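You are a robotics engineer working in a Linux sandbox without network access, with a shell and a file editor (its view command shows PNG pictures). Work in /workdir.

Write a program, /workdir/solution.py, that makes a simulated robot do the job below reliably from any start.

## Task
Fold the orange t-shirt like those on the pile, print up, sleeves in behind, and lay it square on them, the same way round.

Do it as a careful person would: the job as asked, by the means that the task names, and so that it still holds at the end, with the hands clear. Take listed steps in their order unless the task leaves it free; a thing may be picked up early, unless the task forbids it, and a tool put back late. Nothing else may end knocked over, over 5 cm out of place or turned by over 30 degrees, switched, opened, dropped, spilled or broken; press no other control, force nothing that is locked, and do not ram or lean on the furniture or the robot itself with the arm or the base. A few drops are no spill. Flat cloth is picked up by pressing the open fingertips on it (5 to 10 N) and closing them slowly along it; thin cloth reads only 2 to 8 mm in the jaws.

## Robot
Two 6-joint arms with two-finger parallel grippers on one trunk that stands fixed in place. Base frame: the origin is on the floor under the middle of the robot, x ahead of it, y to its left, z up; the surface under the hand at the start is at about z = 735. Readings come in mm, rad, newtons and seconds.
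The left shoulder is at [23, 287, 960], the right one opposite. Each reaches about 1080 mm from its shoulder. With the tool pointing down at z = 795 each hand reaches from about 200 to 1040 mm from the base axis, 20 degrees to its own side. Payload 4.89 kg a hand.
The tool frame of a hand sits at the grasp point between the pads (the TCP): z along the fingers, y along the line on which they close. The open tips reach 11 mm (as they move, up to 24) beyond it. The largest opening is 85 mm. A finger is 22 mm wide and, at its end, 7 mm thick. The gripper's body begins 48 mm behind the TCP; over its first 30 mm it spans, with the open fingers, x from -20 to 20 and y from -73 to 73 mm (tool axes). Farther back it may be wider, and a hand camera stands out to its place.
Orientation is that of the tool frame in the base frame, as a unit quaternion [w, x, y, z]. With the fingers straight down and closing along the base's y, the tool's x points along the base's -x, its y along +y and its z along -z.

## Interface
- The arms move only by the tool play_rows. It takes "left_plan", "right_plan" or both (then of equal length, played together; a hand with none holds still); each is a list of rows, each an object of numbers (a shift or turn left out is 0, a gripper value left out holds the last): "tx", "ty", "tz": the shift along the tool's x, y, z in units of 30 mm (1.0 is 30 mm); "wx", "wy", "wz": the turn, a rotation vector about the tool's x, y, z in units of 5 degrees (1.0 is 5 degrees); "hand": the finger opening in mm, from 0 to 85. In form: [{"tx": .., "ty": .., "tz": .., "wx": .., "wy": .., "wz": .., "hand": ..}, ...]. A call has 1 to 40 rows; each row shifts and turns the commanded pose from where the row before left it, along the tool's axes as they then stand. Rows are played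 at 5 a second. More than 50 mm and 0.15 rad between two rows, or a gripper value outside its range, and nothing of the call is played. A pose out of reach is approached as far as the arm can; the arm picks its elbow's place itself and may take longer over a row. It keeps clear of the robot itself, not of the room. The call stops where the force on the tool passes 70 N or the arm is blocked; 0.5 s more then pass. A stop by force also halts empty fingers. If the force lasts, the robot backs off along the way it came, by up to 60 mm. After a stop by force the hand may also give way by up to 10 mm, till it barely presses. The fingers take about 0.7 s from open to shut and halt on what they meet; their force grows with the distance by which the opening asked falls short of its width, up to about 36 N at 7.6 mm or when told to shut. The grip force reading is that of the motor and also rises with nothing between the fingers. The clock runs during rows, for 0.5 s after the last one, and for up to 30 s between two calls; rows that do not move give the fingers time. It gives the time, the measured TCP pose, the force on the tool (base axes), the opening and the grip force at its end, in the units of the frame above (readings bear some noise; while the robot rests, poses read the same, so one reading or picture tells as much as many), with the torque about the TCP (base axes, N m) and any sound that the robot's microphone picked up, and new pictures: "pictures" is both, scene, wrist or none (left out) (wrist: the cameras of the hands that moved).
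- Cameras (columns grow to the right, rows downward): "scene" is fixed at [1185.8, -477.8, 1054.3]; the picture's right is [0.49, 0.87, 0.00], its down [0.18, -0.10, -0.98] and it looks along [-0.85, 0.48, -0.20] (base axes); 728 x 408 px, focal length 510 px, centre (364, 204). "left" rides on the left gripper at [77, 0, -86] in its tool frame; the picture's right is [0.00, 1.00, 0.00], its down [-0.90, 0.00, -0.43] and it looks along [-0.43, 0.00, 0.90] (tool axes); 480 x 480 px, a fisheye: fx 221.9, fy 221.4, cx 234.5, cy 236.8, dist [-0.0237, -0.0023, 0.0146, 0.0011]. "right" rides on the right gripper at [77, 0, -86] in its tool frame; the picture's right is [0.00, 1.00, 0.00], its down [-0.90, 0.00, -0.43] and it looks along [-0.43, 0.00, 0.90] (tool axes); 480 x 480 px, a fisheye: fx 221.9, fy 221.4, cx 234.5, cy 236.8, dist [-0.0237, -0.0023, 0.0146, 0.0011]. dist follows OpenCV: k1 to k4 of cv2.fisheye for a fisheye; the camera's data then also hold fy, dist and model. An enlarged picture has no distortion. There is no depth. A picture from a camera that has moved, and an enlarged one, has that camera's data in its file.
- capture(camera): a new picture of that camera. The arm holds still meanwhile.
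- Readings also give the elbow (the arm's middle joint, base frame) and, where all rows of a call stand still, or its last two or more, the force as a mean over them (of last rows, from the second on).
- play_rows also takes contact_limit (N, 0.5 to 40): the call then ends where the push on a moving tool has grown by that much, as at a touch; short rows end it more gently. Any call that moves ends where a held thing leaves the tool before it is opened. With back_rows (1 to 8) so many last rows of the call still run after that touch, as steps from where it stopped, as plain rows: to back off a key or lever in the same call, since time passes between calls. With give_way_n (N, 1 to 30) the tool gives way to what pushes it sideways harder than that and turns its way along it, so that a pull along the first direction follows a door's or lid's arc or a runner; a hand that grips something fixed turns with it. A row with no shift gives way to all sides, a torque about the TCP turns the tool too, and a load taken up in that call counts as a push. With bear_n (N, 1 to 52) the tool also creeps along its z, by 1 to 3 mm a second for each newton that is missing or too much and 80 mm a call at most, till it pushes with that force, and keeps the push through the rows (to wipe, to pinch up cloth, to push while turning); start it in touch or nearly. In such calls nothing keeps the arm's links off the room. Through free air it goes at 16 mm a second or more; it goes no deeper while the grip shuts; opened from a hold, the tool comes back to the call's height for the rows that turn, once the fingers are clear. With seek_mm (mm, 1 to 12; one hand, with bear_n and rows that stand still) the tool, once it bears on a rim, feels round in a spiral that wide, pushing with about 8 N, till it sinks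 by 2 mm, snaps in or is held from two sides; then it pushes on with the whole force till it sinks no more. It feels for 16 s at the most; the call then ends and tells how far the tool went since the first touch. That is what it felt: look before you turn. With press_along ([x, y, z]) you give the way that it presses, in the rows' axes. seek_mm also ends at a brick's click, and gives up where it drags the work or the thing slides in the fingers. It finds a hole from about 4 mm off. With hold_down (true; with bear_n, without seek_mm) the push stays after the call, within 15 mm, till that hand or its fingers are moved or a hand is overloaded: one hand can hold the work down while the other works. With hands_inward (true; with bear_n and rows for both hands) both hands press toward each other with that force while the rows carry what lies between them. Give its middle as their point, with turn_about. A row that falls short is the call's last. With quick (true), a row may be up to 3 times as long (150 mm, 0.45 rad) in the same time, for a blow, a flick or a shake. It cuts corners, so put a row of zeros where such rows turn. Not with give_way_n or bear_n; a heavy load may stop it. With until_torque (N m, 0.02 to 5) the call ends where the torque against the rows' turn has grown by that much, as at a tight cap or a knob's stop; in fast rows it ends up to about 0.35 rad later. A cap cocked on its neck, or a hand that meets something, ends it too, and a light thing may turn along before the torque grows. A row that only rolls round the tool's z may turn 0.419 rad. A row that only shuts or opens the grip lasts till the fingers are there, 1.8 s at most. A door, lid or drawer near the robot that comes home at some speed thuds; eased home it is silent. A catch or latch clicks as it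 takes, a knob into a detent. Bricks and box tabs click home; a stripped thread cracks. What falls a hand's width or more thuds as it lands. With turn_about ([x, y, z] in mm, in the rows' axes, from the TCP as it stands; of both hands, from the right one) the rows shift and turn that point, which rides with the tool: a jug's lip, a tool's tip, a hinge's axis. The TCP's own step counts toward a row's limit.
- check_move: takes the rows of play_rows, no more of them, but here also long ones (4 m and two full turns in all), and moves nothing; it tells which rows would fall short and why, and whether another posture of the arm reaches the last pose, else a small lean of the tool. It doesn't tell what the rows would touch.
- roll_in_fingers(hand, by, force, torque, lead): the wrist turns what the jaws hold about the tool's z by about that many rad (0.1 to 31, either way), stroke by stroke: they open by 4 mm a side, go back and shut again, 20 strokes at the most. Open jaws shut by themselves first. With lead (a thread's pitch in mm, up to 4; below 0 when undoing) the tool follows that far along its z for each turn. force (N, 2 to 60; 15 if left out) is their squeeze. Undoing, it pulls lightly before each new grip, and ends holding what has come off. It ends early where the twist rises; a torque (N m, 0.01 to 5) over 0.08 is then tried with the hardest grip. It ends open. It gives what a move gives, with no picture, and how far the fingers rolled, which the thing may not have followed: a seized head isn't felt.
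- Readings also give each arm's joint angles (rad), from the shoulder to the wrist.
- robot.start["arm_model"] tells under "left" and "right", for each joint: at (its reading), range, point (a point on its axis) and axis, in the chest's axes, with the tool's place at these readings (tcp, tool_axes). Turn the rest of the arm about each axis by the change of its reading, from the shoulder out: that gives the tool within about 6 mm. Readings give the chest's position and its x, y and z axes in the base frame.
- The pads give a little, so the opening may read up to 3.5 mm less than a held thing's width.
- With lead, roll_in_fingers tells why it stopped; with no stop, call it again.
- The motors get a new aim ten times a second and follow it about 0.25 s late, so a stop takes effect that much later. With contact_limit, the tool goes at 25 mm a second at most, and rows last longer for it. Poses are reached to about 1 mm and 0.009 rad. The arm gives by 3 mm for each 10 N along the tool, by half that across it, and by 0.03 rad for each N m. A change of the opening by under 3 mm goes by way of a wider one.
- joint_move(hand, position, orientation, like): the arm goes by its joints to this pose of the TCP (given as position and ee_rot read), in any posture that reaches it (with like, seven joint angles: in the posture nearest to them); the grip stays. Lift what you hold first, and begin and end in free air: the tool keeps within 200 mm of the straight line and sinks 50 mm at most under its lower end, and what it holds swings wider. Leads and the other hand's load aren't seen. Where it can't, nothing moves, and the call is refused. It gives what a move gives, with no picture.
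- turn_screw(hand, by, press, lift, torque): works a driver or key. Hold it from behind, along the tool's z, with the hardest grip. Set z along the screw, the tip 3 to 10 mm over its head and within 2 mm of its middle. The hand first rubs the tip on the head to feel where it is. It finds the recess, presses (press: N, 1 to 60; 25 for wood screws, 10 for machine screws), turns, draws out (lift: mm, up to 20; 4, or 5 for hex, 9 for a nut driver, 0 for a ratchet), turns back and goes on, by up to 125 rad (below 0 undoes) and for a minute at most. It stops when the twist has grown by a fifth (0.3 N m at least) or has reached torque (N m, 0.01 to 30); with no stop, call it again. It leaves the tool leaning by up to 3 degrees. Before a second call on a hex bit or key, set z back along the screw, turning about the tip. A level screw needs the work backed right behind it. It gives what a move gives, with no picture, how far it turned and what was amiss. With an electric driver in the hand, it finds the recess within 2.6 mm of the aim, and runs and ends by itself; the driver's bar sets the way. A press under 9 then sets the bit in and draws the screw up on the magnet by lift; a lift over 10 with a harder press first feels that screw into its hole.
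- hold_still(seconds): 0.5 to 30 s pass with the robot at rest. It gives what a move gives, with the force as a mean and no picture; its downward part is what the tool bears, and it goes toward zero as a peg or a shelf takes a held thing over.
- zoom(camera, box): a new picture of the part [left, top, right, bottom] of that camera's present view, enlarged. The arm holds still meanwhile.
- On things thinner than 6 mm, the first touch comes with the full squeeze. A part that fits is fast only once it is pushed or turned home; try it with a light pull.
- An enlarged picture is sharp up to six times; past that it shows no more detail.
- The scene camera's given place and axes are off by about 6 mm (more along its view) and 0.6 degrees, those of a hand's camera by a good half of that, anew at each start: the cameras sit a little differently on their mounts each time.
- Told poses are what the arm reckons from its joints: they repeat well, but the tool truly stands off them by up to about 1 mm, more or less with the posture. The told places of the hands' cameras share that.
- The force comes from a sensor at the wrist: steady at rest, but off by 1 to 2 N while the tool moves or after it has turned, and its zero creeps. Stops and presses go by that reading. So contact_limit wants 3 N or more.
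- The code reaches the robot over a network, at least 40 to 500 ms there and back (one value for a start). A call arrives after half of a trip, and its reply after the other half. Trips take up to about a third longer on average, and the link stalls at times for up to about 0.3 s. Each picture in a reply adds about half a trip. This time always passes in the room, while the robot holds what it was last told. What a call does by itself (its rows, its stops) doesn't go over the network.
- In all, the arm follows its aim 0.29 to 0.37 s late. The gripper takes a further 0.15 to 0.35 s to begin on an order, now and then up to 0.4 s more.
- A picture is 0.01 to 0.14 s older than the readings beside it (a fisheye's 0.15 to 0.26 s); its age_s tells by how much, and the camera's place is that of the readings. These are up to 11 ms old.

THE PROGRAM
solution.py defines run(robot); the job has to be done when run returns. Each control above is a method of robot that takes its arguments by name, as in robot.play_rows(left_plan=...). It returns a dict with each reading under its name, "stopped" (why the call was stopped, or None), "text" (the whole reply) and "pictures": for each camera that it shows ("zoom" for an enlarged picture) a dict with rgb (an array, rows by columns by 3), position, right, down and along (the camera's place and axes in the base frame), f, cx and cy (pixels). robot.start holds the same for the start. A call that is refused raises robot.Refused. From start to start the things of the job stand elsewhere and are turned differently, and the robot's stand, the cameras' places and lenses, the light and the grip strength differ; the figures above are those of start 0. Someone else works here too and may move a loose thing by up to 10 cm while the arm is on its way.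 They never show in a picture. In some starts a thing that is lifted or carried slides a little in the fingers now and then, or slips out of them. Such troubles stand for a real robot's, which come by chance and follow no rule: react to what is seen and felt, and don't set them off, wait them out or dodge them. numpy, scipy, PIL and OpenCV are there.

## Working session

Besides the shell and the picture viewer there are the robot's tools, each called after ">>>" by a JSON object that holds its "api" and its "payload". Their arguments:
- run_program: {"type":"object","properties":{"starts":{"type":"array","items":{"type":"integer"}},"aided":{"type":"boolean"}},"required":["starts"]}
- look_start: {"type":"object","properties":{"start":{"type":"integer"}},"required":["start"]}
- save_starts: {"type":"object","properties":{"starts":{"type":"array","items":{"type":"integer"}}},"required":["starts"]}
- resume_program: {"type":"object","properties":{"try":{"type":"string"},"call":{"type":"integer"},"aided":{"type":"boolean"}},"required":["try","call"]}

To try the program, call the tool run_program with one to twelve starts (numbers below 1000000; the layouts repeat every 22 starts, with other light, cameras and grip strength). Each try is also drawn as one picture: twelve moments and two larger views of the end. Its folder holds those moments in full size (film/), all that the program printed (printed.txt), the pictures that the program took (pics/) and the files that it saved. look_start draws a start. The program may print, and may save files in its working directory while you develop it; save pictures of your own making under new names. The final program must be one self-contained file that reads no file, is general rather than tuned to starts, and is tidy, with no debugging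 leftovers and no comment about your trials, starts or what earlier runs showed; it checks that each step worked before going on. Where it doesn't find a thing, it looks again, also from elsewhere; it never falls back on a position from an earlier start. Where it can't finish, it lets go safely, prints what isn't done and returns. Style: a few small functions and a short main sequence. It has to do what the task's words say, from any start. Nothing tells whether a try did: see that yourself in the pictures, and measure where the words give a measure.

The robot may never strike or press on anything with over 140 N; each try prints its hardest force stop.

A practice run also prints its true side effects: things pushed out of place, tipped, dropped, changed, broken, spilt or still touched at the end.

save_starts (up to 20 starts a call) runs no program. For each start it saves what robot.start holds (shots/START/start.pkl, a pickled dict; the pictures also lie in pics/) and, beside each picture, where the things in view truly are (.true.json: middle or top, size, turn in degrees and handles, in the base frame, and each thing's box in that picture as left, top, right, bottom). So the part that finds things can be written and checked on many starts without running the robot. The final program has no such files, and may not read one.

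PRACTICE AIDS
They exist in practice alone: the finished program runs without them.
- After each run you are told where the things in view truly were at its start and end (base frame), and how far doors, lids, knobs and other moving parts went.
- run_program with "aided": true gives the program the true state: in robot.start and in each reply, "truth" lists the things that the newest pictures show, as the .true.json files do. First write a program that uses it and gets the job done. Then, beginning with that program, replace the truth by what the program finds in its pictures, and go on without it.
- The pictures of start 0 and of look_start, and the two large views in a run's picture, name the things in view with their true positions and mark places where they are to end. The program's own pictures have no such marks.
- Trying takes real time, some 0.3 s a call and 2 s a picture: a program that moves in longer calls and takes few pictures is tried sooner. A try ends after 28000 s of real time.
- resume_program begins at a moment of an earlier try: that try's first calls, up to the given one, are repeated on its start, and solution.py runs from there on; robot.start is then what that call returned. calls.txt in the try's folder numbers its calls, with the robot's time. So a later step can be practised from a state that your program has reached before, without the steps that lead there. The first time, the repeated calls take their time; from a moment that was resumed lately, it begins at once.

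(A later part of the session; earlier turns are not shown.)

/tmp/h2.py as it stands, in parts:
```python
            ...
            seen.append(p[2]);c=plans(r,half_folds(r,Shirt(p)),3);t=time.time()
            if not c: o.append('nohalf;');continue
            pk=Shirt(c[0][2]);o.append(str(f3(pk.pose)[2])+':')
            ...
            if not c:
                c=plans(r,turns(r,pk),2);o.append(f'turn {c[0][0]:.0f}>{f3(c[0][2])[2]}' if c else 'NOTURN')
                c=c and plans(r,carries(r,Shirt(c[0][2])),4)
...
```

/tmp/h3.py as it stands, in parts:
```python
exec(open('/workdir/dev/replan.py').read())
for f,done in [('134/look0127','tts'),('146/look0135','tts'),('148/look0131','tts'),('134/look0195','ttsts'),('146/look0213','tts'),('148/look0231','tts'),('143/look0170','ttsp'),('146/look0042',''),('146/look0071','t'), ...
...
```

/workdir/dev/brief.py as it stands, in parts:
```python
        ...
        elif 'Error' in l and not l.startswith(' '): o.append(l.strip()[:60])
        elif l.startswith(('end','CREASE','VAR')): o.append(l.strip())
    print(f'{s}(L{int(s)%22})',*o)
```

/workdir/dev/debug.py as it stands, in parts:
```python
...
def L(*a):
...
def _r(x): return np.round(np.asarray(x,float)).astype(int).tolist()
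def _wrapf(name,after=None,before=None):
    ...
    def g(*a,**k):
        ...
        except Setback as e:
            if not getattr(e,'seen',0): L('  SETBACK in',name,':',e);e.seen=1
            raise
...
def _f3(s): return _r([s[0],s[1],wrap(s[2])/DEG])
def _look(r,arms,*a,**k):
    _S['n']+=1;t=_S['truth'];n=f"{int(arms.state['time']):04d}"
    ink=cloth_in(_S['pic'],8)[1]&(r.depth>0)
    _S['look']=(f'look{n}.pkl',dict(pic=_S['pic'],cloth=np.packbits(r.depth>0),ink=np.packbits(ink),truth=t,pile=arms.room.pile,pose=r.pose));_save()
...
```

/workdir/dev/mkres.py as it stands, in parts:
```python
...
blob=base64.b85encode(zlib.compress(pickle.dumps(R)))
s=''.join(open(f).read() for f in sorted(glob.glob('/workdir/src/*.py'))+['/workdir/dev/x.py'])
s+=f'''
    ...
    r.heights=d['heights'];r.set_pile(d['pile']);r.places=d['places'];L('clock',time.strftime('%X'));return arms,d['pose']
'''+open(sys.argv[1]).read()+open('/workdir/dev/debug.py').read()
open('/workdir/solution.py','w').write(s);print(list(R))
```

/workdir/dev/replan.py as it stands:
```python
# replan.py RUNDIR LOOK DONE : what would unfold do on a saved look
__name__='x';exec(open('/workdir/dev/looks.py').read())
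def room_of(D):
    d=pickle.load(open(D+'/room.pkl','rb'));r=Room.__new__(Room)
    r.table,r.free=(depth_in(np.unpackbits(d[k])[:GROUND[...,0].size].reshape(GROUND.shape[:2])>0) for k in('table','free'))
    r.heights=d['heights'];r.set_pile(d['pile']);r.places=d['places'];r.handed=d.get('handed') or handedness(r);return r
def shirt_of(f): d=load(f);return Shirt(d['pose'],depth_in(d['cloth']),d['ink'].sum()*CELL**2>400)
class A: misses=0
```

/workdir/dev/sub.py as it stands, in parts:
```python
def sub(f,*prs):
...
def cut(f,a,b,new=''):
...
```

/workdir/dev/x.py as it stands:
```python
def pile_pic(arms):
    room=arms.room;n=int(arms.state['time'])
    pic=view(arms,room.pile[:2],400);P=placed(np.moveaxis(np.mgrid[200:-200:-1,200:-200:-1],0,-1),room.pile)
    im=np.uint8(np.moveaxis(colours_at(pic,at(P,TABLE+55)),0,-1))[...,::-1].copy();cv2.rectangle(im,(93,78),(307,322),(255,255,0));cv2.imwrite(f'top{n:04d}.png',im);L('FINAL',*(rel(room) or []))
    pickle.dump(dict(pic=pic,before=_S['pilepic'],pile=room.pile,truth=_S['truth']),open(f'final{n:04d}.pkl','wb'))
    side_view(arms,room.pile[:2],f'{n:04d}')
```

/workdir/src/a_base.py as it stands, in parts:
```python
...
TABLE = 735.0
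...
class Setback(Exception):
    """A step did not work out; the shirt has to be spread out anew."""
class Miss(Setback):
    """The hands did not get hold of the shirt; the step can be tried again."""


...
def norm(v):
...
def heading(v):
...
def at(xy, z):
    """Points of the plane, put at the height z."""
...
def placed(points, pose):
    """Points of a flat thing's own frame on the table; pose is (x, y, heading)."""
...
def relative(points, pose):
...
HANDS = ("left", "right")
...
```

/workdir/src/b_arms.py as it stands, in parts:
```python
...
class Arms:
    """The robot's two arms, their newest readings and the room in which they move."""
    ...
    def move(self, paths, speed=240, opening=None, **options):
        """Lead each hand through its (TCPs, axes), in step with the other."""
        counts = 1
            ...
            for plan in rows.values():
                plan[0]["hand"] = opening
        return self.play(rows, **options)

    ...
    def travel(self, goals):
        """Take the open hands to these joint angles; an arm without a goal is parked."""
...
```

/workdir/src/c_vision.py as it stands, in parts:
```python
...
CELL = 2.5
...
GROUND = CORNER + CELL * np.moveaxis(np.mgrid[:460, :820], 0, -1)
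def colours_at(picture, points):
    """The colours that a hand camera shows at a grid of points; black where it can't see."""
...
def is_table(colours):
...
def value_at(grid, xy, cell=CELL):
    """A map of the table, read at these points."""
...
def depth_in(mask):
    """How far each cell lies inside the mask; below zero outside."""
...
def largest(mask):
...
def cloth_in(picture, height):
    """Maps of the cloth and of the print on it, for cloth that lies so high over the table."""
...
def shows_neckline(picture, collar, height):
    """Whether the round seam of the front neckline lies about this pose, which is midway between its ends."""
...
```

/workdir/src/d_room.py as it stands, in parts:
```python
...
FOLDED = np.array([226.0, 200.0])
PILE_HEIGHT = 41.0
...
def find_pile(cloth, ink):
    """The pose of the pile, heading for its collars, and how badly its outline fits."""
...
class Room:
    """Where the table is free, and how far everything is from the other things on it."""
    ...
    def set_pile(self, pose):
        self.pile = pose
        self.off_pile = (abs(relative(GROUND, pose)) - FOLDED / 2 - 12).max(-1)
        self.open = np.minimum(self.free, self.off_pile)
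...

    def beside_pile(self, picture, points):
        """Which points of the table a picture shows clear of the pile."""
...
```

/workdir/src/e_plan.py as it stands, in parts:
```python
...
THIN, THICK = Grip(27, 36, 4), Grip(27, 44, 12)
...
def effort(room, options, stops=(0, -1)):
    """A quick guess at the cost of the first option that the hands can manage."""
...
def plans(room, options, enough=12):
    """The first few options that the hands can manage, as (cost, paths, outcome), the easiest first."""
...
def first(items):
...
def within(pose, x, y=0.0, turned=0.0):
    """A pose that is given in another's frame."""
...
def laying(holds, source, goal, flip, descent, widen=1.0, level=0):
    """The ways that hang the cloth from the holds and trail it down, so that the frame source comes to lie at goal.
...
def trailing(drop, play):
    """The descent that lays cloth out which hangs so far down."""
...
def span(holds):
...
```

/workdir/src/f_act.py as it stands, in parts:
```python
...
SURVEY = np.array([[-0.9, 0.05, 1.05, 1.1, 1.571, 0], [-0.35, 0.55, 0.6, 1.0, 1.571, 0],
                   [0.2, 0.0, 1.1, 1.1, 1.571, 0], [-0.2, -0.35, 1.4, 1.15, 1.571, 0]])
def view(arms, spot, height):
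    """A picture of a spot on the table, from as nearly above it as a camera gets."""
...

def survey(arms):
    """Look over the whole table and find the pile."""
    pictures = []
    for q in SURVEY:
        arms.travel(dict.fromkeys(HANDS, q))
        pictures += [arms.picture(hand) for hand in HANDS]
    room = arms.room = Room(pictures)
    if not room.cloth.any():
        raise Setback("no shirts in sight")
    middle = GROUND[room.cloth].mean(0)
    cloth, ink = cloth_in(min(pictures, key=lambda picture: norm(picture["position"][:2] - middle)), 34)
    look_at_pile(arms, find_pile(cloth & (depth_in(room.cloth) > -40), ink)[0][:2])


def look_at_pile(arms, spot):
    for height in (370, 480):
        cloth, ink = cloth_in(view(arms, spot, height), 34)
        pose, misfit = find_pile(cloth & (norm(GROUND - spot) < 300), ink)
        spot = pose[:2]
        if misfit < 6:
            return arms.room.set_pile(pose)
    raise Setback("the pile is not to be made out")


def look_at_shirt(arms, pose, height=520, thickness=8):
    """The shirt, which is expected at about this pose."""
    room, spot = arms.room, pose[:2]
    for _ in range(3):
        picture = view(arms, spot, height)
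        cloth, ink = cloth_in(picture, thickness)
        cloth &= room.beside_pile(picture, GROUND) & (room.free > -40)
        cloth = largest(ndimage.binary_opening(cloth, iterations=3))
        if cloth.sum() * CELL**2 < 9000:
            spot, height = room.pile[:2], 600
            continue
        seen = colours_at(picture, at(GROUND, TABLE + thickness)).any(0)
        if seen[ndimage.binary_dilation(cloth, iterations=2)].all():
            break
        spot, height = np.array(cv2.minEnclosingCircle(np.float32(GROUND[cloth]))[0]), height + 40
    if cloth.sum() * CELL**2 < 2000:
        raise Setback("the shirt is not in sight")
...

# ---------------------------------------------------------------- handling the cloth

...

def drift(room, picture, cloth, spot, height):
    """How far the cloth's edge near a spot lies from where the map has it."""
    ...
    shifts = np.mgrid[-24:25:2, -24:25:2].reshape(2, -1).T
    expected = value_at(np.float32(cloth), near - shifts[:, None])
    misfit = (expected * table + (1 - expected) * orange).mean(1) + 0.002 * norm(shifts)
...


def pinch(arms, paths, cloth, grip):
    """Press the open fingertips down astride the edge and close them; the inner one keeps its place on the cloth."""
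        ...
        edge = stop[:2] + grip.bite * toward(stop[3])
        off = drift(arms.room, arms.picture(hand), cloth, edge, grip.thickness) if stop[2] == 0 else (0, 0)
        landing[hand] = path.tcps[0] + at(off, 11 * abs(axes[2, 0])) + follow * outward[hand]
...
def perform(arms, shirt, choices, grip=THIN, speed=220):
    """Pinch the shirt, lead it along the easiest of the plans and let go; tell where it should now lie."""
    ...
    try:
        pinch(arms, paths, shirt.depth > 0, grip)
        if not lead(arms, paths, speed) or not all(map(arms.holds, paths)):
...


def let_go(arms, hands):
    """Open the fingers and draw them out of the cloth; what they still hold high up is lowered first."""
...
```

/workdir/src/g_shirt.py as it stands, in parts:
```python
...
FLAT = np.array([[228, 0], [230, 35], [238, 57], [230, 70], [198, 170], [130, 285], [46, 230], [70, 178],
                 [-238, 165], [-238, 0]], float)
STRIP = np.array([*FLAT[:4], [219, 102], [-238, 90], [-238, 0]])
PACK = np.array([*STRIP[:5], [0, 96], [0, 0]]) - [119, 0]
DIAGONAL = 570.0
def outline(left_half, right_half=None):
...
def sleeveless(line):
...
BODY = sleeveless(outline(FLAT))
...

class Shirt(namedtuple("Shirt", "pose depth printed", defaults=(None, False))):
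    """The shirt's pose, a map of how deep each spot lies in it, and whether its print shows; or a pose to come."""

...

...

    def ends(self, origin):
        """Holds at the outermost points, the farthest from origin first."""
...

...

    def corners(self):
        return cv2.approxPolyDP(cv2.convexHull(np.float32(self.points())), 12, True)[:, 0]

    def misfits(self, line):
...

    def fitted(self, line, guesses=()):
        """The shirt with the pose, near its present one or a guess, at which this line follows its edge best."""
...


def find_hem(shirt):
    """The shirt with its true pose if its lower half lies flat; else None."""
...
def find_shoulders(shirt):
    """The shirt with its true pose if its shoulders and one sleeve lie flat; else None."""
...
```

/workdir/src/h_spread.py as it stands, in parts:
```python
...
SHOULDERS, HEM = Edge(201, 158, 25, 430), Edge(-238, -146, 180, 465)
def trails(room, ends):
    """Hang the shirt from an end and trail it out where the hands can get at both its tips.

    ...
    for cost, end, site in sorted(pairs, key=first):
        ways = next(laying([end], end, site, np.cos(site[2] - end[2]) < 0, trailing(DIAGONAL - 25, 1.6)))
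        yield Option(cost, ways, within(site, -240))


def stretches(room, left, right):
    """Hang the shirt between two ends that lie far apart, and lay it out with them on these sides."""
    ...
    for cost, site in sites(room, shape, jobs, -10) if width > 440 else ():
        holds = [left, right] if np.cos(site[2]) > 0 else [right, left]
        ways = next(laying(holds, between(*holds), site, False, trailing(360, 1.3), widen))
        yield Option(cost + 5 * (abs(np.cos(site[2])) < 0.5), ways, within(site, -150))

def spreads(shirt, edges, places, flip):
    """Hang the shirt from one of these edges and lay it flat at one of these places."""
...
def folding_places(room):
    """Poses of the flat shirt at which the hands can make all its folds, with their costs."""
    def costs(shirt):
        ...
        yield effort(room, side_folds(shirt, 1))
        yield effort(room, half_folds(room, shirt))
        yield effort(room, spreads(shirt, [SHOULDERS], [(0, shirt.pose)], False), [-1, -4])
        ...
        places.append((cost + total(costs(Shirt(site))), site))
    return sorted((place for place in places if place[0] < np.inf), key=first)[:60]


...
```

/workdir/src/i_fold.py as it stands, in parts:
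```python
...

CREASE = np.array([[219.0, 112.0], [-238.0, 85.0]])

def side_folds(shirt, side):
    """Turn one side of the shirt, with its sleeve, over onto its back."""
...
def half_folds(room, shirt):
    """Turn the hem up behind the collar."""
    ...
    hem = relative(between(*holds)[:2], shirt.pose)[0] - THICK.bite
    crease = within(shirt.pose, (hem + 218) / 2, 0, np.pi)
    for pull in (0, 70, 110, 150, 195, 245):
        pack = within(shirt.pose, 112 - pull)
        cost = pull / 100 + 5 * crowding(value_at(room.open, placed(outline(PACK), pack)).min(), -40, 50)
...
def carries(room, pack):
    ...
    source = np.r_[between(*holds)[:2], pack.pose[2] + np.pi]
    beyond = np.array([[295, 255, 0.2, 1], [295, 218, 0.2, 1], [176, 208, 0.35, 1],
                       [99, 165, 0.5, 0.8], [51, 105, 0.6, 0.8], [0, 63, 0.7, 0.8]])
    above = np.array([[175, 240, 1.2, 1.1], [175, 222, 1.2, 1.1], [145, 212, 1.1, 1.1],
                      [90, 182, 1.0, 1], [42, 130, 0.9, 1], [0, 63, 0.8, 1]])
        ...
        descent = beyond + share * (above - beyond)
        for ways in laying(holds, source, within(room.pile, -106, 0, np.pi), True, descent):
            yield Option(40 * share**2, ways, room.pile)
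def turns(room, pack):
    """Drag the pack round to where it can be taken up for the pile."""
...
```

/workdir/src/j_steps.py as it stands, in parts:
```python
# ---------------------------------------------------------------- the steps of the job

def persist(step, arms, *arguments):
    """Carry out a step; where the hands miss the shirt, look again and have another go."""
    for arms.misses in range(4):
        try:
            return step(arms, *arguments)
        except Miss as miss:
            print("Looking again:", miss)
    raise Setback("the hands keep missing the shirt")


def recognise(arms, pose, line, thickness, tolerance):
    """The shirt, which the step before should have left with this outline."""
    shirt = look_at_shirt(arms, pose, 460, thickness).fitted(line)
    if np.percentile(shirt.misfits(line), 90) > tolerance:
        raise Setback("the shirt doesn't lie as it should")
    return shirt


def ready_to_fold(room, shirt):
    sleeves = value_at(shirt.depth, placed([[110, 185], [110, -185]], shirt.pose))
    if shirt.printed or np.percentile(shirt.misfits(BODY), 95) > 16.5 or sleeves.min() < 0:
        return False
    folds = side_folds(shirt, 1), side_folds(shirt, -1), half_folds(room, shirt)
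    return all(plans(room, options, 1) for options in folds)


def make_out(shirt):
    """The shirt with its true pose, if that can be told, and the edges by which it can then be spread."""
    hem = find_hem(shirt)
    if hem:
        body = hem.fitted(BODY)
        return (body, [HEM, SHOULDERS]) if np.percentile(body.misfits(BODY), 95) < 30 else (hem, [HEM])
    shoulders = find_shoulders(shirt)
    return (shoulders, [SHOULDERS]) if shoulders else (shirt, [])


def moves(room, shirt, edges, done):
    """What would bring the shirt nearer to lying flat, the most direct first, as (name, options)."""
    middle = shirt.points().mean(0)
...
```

View /workdir/v/a.png

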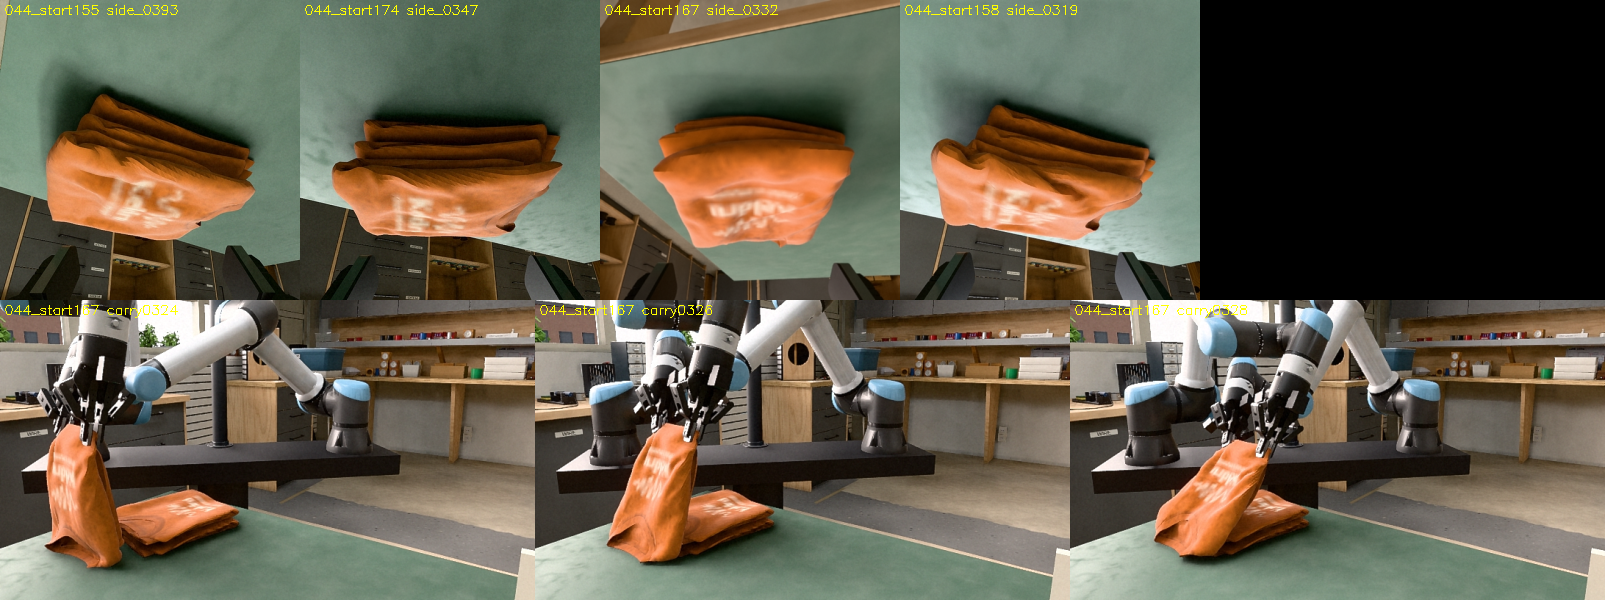

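```bash
cd /workdir && python3 - <<'E'
exec(open('dev/sub.py').read())
sub('src/b_arms.py','plan[0]["hand"] = opening','plan[-5:][0]["hand"] = opening',
 '"""Lead each hand through its (TCPs, axes), in step with the other."""','"""Lead each hand through its (TCPs, axes), in step with the other; set the opening in the last second."""')
sub('src/d_room.py','''        self.pile = pose
''','''        if self.pile is None or norm((pose - self.pile)[:2]) > 15:
            self.places = None
        self.pile = pose
''')
cut('src/f_act.py','def survey','# ---------------------------------------------------------------- handling','''def survey(arms):
    """Look over the whole table, find the pile and tell roughly where the shirt lies."""
    pictures = []
    for q in SURVEY + [0.07 * arms.misses, 0, 0, 0, 0, 0]:
        arms.travel(dict.fromkeys(HANDS, q))
        pictures += [arms.picture(hand) for hand in HANDS]
    room = arms.room = Room(pictures)
    if not room.cloth.any():
        raise Miss("no shirts are in sight")
    middle = GROUND[room.cloth].mean(0)
    cloth, ink = cloth_in(min(pictures, key=lambda picture: norm(picture["position"][:2] - middle)), 34)
    look_at_pile(arms, find_pile(cloth & (depth_in(room.cloth) > -40), ink)[0][:2])
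    loose = room.cloth & (room.off_pile > 20)
    return at(GROUND[loose].mean(0) if loose.any() else middle, 0)


def look_at_pile(arms, spot):
    for height in (370, 480, 420):
        cloth, ink = cloth_in(view(arms, spot, height), 34)
        pose, misfit = find_pile(cloth & (norm(GROUND - spot) < 300), ink)
        if misfit < 6:
            return arms.room.set_pile(pose)
        if misfit < np.inf:
            spot = pose[:2]
    raise Miss("the pile is not to be made out")


def look_at_shirt(arms, pose, height, thickness):
    """The shirt, which is expected at about this pose; None if it lies nowhere beside the pile."""
    room, spot, shirt = arms.room, pose[:2], None
    for _ in range(3):
        picture = view(arms, spot, height)
        colours = colours_at(picture, at(GROUND, TABLE + thickness))
        if is_table(colours)[room.off_pile < -30].mean() > 0.03:
            look_at_pile(arms, room.pile[:2])
        cloth, ink = cloth_in(picture, thickness)
        cloth &= room.beside_pile(picture, GROUND) & (room.free > -40)
        cloth = largest(ndimage.binary_opening(cloth, iterations=3))
        if cloth.sum() * CELL**2 < 9000:
            spot, height = (spot + GROUND[(room.open > 0) & (norm(GROUND) < 1100)].mean(0)) / 2, 580
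            continue
        shirt = Shirt(pose, depth_in(cloth), (ink & cloth).sum() * CELL**2 > 400, picture)
        if colours.any(0)[ndimage.binary_dilation(cloth, iterations=2)].all():
            break
        spot, height = np.array(cv2.minEnclosingCircle(np.float32(GROUND[cloth]))[0]), height + 40
    return shirt


def check_stack(arms):
    """Make sure that the shirt lies square on the pile, with print and collar in the middle."""
    pile = arms.room.pile
    picture = view(arms, pile[:2], 400)
    cloth, ink = cloth_in(picture, 55)
    cloth = largest(cloth & (norm(GROUND - pile[:2]) < 300))
    marks = relative(GROUND[ink & cloth], pile)
    if (abs(relative(GROUND[cloth], pile)) > FOLDED / 2 + 27).any():
        raise Setback("the shirt sticks out over the pile")
    if len(marks) * CELL**2 < 2500 or (abs(marks.mean(0) - [-24, 0]) > [22, 16]).any():
        raise Setback("the print is not in the middle")
    if not shows_neckline(picture, within(pile, 114), 62):
        raise Setback("the collar is not in the middle")


''')
sub('src/f_act.py','def drift(room, picture, cloth, spot, height):','def drift(room, picture, depth, spot, height):','value_at(np.float32(cloth), near - shifts','value_at(np.float32(depth > 0), near - shifts',
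 'def pinch(arms, paths, cloth, grip):','def pinch(arms, paths, depth, grip):','arms.picture(hand), cloth, edge','arms.picture(hand), depth, edge','pinch(arms, paths, shirt.depth > 0, grip)','pinch(arms, paths, shirt.depth, grip)')
sub('src/a_base.py','"""The hands did not get hold of the shirt; the step can be tried again."""','"""Something was not found or not caught; the step can be tried again."""')
cut('src/g_shirt.py','    def ends','    def corners','''    def tips(self, spots):
        """Holds at these points of the edge, but none close to an earlier one."""
        points, holds = self.points(), []
        for spot in spots:
            hold = within(np.r_[spot, heading(spot - points[norm(points - spot) < 60].mean(0))], -THIN.bite)
            if all(span([hold, other]) > 45 for other in holds):
                holds.append(hold)
        return holds

    def ends(self, origin):
        """Holds at the outermost points, the farthest from origin first."""
        hull = cv2.convexHull(np.float32(self.points()))[:, 0]
        return self.tips(hull[np.argsort(-norm(hull - origin[:2]))])

    def sleeves(self):
        """Holds at the tips of the sleeves, with 1 for the shirt's own left one and -1 for the right."""
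        for side in (1, -1):
            tip, corner = placed([FLAT[5] * [1, side], FLAT[-2] * [1, -side]], self.pose)
            for end in [end for end in self.ends(corner) if norm(end[:2] - tip) < 150][:1]:
                yield end, -side if self.printed else side

    def likely_sleeves(self):
        """Holds at the corners; first come those that are sharp and have a notch like an armpit beside them."""
        points, rim = self.points(), GROUND[abs(self.depth) < CELL]
        hull = cv2.convexHull(np.float32(rim))
        notch = np.array([cv2.pointPolygonTest(hull, point, True) for point in rim])
        return self.tips(sorted(self.corners(), key=lambda corner: (norm(points - corner) < 100).sum() / 50
                                - notch[norm(rim - corner) < 130].max()))

''')
sub('src/g_shirt.py','"pose depth printed", defaults=(None, False))','"pose depth printed picture", defaults=(None, False, None))',
 'STRIP = np.array([*FLAT[:4], [219, 102], [-238, 90], [-238, 0]])','STRIP = np.array([*FLAT[:4], [217, 108], [-238, 89], [-238, 0]])',
 '[0, 96], [0, 0]]','[0, 100], [0, 0]]',
 '''    def fitted(''','''    def overhang(self, line):
        """How far the cloth reaches beyond an outline."""
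        polygon = np.float32(placed(line, self.pose))
        return -min(cv2.pointPolygonTest(polygon, corner, True) for corner in self.corners().tolist())

    def fitted(''')
sub('src/h_spread.py','''        ways = next(laying([end], end, site, np.cos(site[2] - end[2]) < 0, trailing(DIAGONAL - 25, 1.6)))
''','''        level = (PILE_HEIGHT + 10) * (value_at(room.off_pile, end[:2]) < -20)
        ways = next(laying([end], end, site, np.cos(site[2] - end[2]) < 0, trailing(DIAGONAL - 25, 1.6), 1, level))
''','''        holds = [left, right] if np.cos(site[2]) > 0 else [right, left]
''','''        ahead = np.cos(site[2])
        holds = [left, right] if ahead > 0 else [right, left]
''','cost + 5 * (abs(np.cos(site[2])) < 0.5)','cost + 5 * (abs(ahead) < 0.5) + 3 * (ahead * room.handed > 0)',
'yield effort(room, half_folds(room, shirt))','yield effort(room, half_folds(room, Shirt(within(shirt.pose, -35))))')
sub('src/i_fold.py','[[219.0, 112.0], [-238.0, 85.0]]','[[219.0, 120.0], [-238.0, 90.0]]','(hem + 218) / 2','(hem + 228) / 2','112 - pull','115 - pull',
 'within(room.pile, -106, 0, np.pi)','within(room.pile, -101, 0, np.pi)',
 '[[295, 255, 0.2, 1], [295, 218, 0.2, 1], [176, 208','[[280, 255, 0.2, 1], [280, 218, 0.2, 1], [172, 208',
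 '[[175, 240, 1.2, 1.1], [175, 222, 1.2, 1.1], [145, 212','[[160, 240, 1.2, 1.1], [160, 222, 1.2, 1.1], [135, 210')
open('src/j_steps.py','w').write('''# ---------------------------------------------------------------- the steps of the job

PATIENCE = 3600


def persist(step, arms, *arguments):
    """Carry out a step; where something is missed, look again and have another go."""
    for arms.misses in range(4):
        try:
            return step(arms, *arguments)
        except Miss as miss:
            reason = str(miss)
            print("Looking again:", reason)
    raise Setback(reason)


def make_out(shirt):
    """The shirt with its true pose, if that can be told, and the edges by which it can then be spread."""
    hem = find_hem(shirt)
    if hem:
        body = hem.fitted(BODY)
        return (body, [HEM, SHOULDERS]) if np.percentile(body.misfits(BODY), 95) < 30 else (hem, [HEM])
    top = find_shoulders(shirt)
    if top:
        return top._replace(printed=top.printed or shows_neckline(top.picture, within(top.pose, 226), 5)), [SHOULDERS]
    return shirt, []


def ready_to_fold(room, shirt):
    sleeves = value_at(shirt.depth, placed([[110, 188], [110, -188]], shirt.pose))
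    if shirt.printed or np.percentile(shirt.misfits(BODY), 95) > 16.5 or sleeves.min() < 0:
        return False
    folds = side_folds(shirt, 1), side_folds(shirt, -1), half_folds(room, Shirt(within(shirt.pose, -15)))
    return all(plans(room, options, 1) for options in folds)


def moves(room, shirt, edges, done):
    """What would bring the shirt nearer to lying flat, the most direct first, as (name, options)."""
    if edges:
        sleeves = [(sleeve, side * room.handed) for sleeve, side in shirt.sleeves()]
        if done[-3:] != ["spread"] * 3:
            yield "spread", spreads(shirt, edges, room.places, shirt.printed)
        for sleeve, side in sleeves if HEM in edges and done[-2:] != ["stretch"] * 2 else ():
            yield "stretch", stretches(room, *[sleeve, shirt.ends(sleeve)[0]][::side])
        yield "trail", trails(room, sleeves[::(-1)**done.count("trail")])
    if shirt and done[-1:] == ["trail"]:
        near = shirt.ends(within(shirt.pose, -2000))[0]
        ends = shirt.ends(near)
        yield "stretch", stretches(room, *sorted([near, ends[0]], key=lambda end: -end[1]))
        yield "trail", trails(room, [(end, room.handed) for end in ends])
    elif shirt and done:
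        ends = shirt.likely_sleeves()
        ends.insert(0, ends.pop(done.count("stretch") // 3 % 2))
        yield "trail", trails(room, [(end, room.handed) for end in ends])
    if shirt:
        yield "trail", trails(room, [(end, -1) for end in shirt.ends(shirt.points().mean(0))])
    on_pile = np.roll([[70, 65, 1], [-80, 0, np.pi], [0, 0, 0], [70, -65, -1]], -len(done), 0)
    yield "lift", trails(room, [(within(room.pile, *hold), 1) for hold in on_pile])


def unfold(arms, pose, done):
    """Make the next move toward a flat shirt; tell the shirt's pose and the move's name, or None if it is flat."""
    room, shirt, edges = arms.room, look_at_shirt(arms, pose, 500, 5), []
    if not room.places:
        room.places = folding_places(room)
        room.handed = handedness(room)
    if shirt and done[-1:] != ["trail"]:
        shirt, edges = make_out(shirt)
    if done and edges and ready_to_fold(room, shirt):
        return shirt.pose, None
    for name, options in moves(room, shirt, edges, done):
        choices = plans(room, options)
        if choices:
            return perform(arms, shirt, choices), name
    raise Setback("the hands can't get at the shirt")


def lay_flat(arms, pose):
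    """Get the shirt lying flat and print down where the hands can fold it."""
    done = []
    while arms.state["time"] < PATIENCE:
        pose, name = persist(unfold, arms, pose, done)
        if not name:
            return pose
        done.append(name)
    raise Setback("the shirt won't lie flat")


def recognise(arms, pose, line, thickness, tolerance, overhang=np.inf):
    """The shirt, which the step before should have left with this outline."""
    shirt = look_at_shirt(arms, pose, 460, thickness)
    shirt = shirt and shirt.fitted(line)
    if not shirt or np.percentile(shirt.misfits(line), 90) > tolerance or shirt.overhang(line) > overhang:
        raise Setback("the shirt doesn't lie as it should")
    return shirt


def fold_side(arms, pose, line, side):
    shirt = recognise(arms, pose, line, 6, 20)
    return perform(arms, shirt, plans(arms.room, side_folds(shirt, side)))


def fold_in_half(arms, pose):
    shirt = recognise(arms, pose, outline(STRIP), 10, 18, 24)
    return perform(arms, shirt, plans(arms.room, half_folds(arms.room, shirt)), THICK)


def deliver(arms, pose, may_turn):
    """Carry the pack to the pile, or else turn it so that it can be carried; tell where it then lies."""
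    room = arms.room
    look_at_pile(arms, room.pile[:2])
    pack = recognise(arms, pose, outline(PACK), 15, 18, 24)
    choices = plans(room, carries(room, pack))
    cost = choices[0][0] if choices else np.inf
    if may_turn and cost > 15:
        choices = [plan for plan in plans(room, turns(room, pack)) if plan[0] < cost - 10] or choices
    return perform(arms, pack, choices, THICK, 150)


def fold_and_stack(arms, pose):
    pose = lay_flat(arms, pose)
    pose = persist(fold_side, arms, pose, BODY, 1)
    pose = persist(fold_side, arms, pose, sleeveless(outline(STRIP, FLAT)), -1)
    pose = persist(fold_in_half, arms, pose)
    for may_turn in (True, True, False):
        pose = persist(deliver, arms, pose, may_turn)
        if pose is arms.room.pile:
            return check_stack(arms)


def do_job(arms):
    pose = persist(survey, arms)
    for _ in range(20):
        try:
            return fold_and_stack(arms, pose)
        except Setback as setback:
            if arms.state["time"] > PATIENCE:
                raise
            print("Starting over:", setback)
            pose = arms.room.places[0][1] if arms.room.places else pose
    raise Setback("too many tries went wrong")


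def run(robot):
    arms = Arms(robot)
    try:
        do_job(arms)
        print("The shirt lies folded on the pile.")
    except (Setback, robot.Refused) as reason:
        print("Not done: the shirt is not folded neatly on the pile;", reason)
        let_go(arms, HANDS)
''')
sub('src/f_act.py','pinch(arms, paths, shirt.depth, grip)','pinch(arms, paths, shirt, grip)','def pinch(arms, paths, depth, grip):','def pinch(arms, paths, shirt, grip):','arms.picture(hand), depth, edge','arms.picture(hand), shirt.depth, edge')
sub('src/h_spread.py','''    return sorted((place for place in places if place[0] < np.inf), key=first)[:60]
''','''    places = sorted((place for place in places if place[0] < np.inf), key=first)
    if not places:
        raise Setback("there is no room to fold the shirt")
    return places[:60]
''')
E
cat > dev/e.py <<'E'
def rel(room):
    t=_S['truth']
    if not t: return None
    f=lambda p:_r([*relative(np.array(p[:2]),room.pile),p[2]-TABLE])
    return 'h',*map(f,t['own_corners'][:2]),'s',*map(f,t['own_corners'][2:]),'n',f(t['neck']),'box',*map(f,t.get('corners',[])),'top',t['top_z']-TABLE
_ha=handedness
def handedness(room):
    h=_ha(room);pickle.dump(dict(table=np.packbits(room.table>0),free=np.packbits(room.free>0),heights=room.heights,pile=room.pile,places=room.places,handed=h),open('room.pkl','wb'));return h
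_cs=check_stack
def check_stack(arms):
    try: _cs(arms);L('OKAY')
    except Setback as e: L('  SETBACK in check :',e);e.seen=1;raise
    finally: pile_pic(arms)
_un=unfold
def unfold(arms,pose,done):
    r=_un(arms,pose,done);L('  =',r[1]);return r
_mo=make_out
def make_out(s):
    r=_mo(s);L('  edges',[e.normal for e in r[1]],r[0].printed,_f3(r[0].pose),round(np.percentile(r[0].misfits(BODY),95)));return r
_lp=look_at_pile
def look_at_pile(arms,spot):
    try: _lp(arms,spot)
    finally: _S['pilepic']=_S['pic'];pickle.dump(_S['pic'],open('pilepic.pkl','wb'))
_lead=lead
def lead(arms,paths,speed):
    way=next(iter(paths.values())).way;n=len(way)
    if speed>200 or way[-1,2]<50: return _lead(arms,paths,speed)
    L('   reach x',_r(relative(way[-5,:2],arms.room.pile)))
    for a,b in ((0,n-4),(n-5,n-2),(n-3,n)):
        ok=_lead(arms,{h:p._replace(tcps=p.tcps[a:b],axes=p.axes[a:b]) for h,p in paths.items()},speed)
        r=arms.robot.capture(camera='scene');_S['truth']=next((t for t in r.get('truth') or [] if t['name']=='orange t-shirt'),None)
        cv2.imwrite(f"carry{int(arms.state['time']):04d}.png",r['pictures']['scene']['rgb'][...,::-1]);L('   carry',*(rel(arms.room) or [])[:8])
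    return ok
LIMIT=2700
E
python3 - <<'E'
exec(open('/workdir/dev/sub.py').read())
sub('dev/x.py',"pic=view(arms,room.pile[:2],400);","pic=_S['pic'];")
sub('dev/debug.py',"""def _look(r,arms,*a,**k):
""","""def _look(r,arms,*a,**k):
    r=r or Shirt(arms.room.pile,-arms.room.off_pile)
""","if not getattr(e,'seen',0): L('  SETBACK in',name,':',e)","if not getattr(e,'seen',0): L('  SETBACK in',name,':',e,[a[0].state[h+'_width'] for h in HANDS] if isinstance(a[0],Arms) else '')")
sub('dev/brief.py',"('end','CREASE','VAR')","('end','OKAY','VAR')")
sub('dev/replan.py',"d['ink'].sum()*CELL**2>400)","d['ink'].sum()*CELL**2>400,d['pic'])")
E
sh dev/par.sh /tmp/f5.py | cut -c1-150; sed -i 's/c=plans(r,turns(r,pk),2)/c=plans(r,turns(r,pk))/; s/if not c:$/if not c or c[0][0]>15:/' /tmp/h2.py; sh dev/par.sh /tmp/h2.py; python3 /tmp/h3.py
```

```text
0 60 15 [870, -90, 12] {-90: (17, 2), 0: (15, 53), 45: (16, 5)} ['19', '-', '-', '19'] side None 14s
1 60 4 [710, 90, 72] {-180: (5, 4), -90: (5, 10), -45: (6, 3), 0: (4, 23), 45: (6, 5), 90: (4, 8), 180: (6, 7)} ['6', '6', '8', '9'] side None 24s
2 15 20 [890, 10, 0] {0: (20, 14), 90: (22, 1)} ['24', '-', '-', '-'] side None 4s
3 14 16 [850, 10, -18] {0: (16, 14)} ['-', '-', '-', '-'] side None 3s
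4 60 1 [550, 70, 156] {-45: (4, 2), 0: (2, 26), 135: (1, 13), 180: (2, 19)} ['2', '2', '2', '3'] side None 33s
5 60 11 [850, -10, -6] {-135: (16, 3), -90: (15, 6), -45: (13, 2), 0: (11, 30), 45: (13, 2), 90: (11, 13), 135: (12, 4)} ['13', '-', '17', '19'] side 
6 50 8 [790, 150, 102] {-90: (13, 4), -45: (17, 1), 0: (13, 22), 90: (8, 23)} ['10', '15', '18', '-'] side None 20s
7 23 15 [870, 110, -12] {0: (15, 22), 90: (24, 1)} ['-', '-', '-', '-'] side None 4s
8 13 10 [730, 330, 102] {90: (10, 13)} ['12', '-', '-', '-'] side None 2s
9 60 6 [710, -10, -72] {-90: (6, 24), -45: (8, 8), 0: (8, 14), 45: (10, 9), 90: (10, 5)} ['8', '10', '10', '14'] side None 24s
10 5 15 [810, 250, 90] {90: (15, 5)} ['18', '-', '-', '-'] side None 2s
11 60 12 [850, -130, 0] {-90: (14, 5), 0: (12, 48), 45: (14, 7)} ['15', '21', '-', '17'] side None 15s
12 30 11 [850, 10, 6] {-90: (20, 2), -45: (14, 4), 0: (11, 15), 45: (18, 3), 90: (17, 6)} ['14', '24', '-', '23'] side None 14s
13 60 7 [770, -10, 96] {0: (8, 22), 90: (7, 34), 135: (10, 4)} ['14', '11', '13', '13'] side None 21s
14 38 12 [750, 50, 126] {-45: (12, 8), 0: (15, 24), 90: (18, 3), 135: (12, 3)} ['20', '15', '-', '-'] side None 13s
15 22 13 [730, 90, 174] {-90: (24, 1), 0: (14, 5), 45: (17, 10), 90: (19, 4), 180: (13, 2)} ['18', '18', '16', '-'] side None 13s
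16 60 12 [810, 30, -24] {-45: (12, 13), 0: (13, 46), 135: (14, 1)} ['15', '-', '-', '17'] side None 14s
17 60 9 [850, 10, 6] {-135: (14, 2), -90: (13, 3), -45: (12, 4), 0: (9, 32), 45: (12, 2), 90: (10, 9), 135: (11, 8)} ['12', '-', '14', '15'] side None
18 27 18 [890, 110, -12] {-45: (18, 3), 0: (18, 24)} ['-', '-', '-', '-'] side None 7s
19 31 18 [890, -70, 12] {0: (18, 28), 45: (23, 3)} ['-', '-', '-', '-'] side None 6s
20 60 0 [530, 50, 168] {-180: (0, 9), 0: (1, 6), 135: (0, 12), 180: (0, 33)} ['1', '2', '1', '5'] side None 130s
21 18 13 [870, 10, 12] {-90: (23, 2), -45: (23, 1), 0: (13, 8), 45: (18, 4), 90: (18, 3)} ['-', '-', '-', '26'] side None 11s
0 12: turn 21>24 21 x=99X 9s; -102: turn 27>18 21 x=99X 20s;
1 72: 3 x=179 1s; 6: turn 4>60 3 x=179 21s; -72: 2 x=179 1s;
2 0: turn 8>42 6 x=169 35s; 108: 5 x=179 3s;
3 -18: 5 x=169X 4s;
4 156: 1 x=179 1s; -12: turn 5>60 3 x=179 23s;
5 -6: 3 x=179X 4s; 108: 3 x=169 2s; -108: 2 x=179 2s;
6 102: 1 x=169 1s; -102: 2 x=179 1s; -12: 5 x=159X 4s;
7 -12: turn 5>90 2 x=179 20s; 84: 3 x=169 2s;
8 102: 2 x=179 2s;
9 -72: 2 x=179 1s; 12: turn 5>48 5 x=169 12s; 72: 4 x=169 1s;
10 90: 2 x=179 2s;
11 0: 15 x=119X 8s; -102: 7 x=139 2s;
12 6: turn 39>-42 38 x=69 10s; 72: turn 39>66 38 x=69 12s; -66: turn 39>-42 38 x=69 9s;
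13 96: 1 x=169 2s; 0: 4 x=169X 1s;
14 126: 1 x=169 1s; -30: 2 x=179X 1s;
15 174: 4 x=159 1s; 12: turn 7>84 5 x=169 19s; 72: 6 x=169 1s;
16 -24: 8 x=159X 9s; 132: 1 x=169 1s;
17 6: 4 x=169X 2s; 108: 3 x=169 3s; -108: 2 x=179 2s;
18 -12: 4 x=179X 2s;
19 12: 13 x=119X 1s;
20 168: 1 x=179 1s; -6: turn 4>72 2 x=179 24s;
21 12: turn 9>72 7 x=169 65s; 72: 6 x=169 1s; -72: 12 x=169 1s;Traceback (most recent call last):
  File "/tmp/h3.py", line 3, in <module>
    D='/workdir/runs/043_start'+f.split('/')[0];r=room_of(D);sh=shirt_of(f'/workdir/runs/043_start{f}.pkl');T=load(f'/workdir/runs/043_start{f}.pkl')['truth']
                                                  ~~~~~~~^^^
  File "<string>", line 6, in room_of
  File "/workdir/src/d_room.py", line 56, in set_pile
    if self.pile is None or norm((pose - self.pile)[:2]) > 15:
       ^^^^^^^^^
AttributeError: 'Room' object has no attribute 'pile'
```

```bash
cd /workdir && wc -l src/*.py dev/*.py | tail -60
```

```text
   156 src/a_base.py
   112 src/b_arms.py
    96 src/c_vision.py
    75 src/d_room.py
   214 src/e_plan.py
   168 src/f_act.py
   109 src/g_shirt.py
    75 src/h_spread.py
    60 src/i_fold.py
   151 src/j_steps.py
    17 dev/brief.py
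    76 dev/debug.py
    34 dev/e.py
    41 dev/e008.py
    26 dev/e038.py
    19 dev/e041.py
    15 dev/fin.py
     6 dev/flip.py
    60 dev/g_old.py
    13 dev/held.py
     3 dev/ids.py
    16 dev/kin.py
    11 dev/last.py
    71 dev/lib0.py
    22 dev/load.py
    21 dev/looks.py
    13 dev/maps.py
     5 dev/mkids.py
    20 dev/mkres.py
     8 dev/mont.py
    13 dev/orth.py
     4 dev/q20.py
     7 dev/quick.py
     8 dev/replan.py
    55 dev/s1.py
    29 dev/s2.py
    38 dev/s3.py
     8 dev/sub.py
     1 dev/truths.py
    24 dev/vis.py
     6 dev/x.py
  1906 total
```

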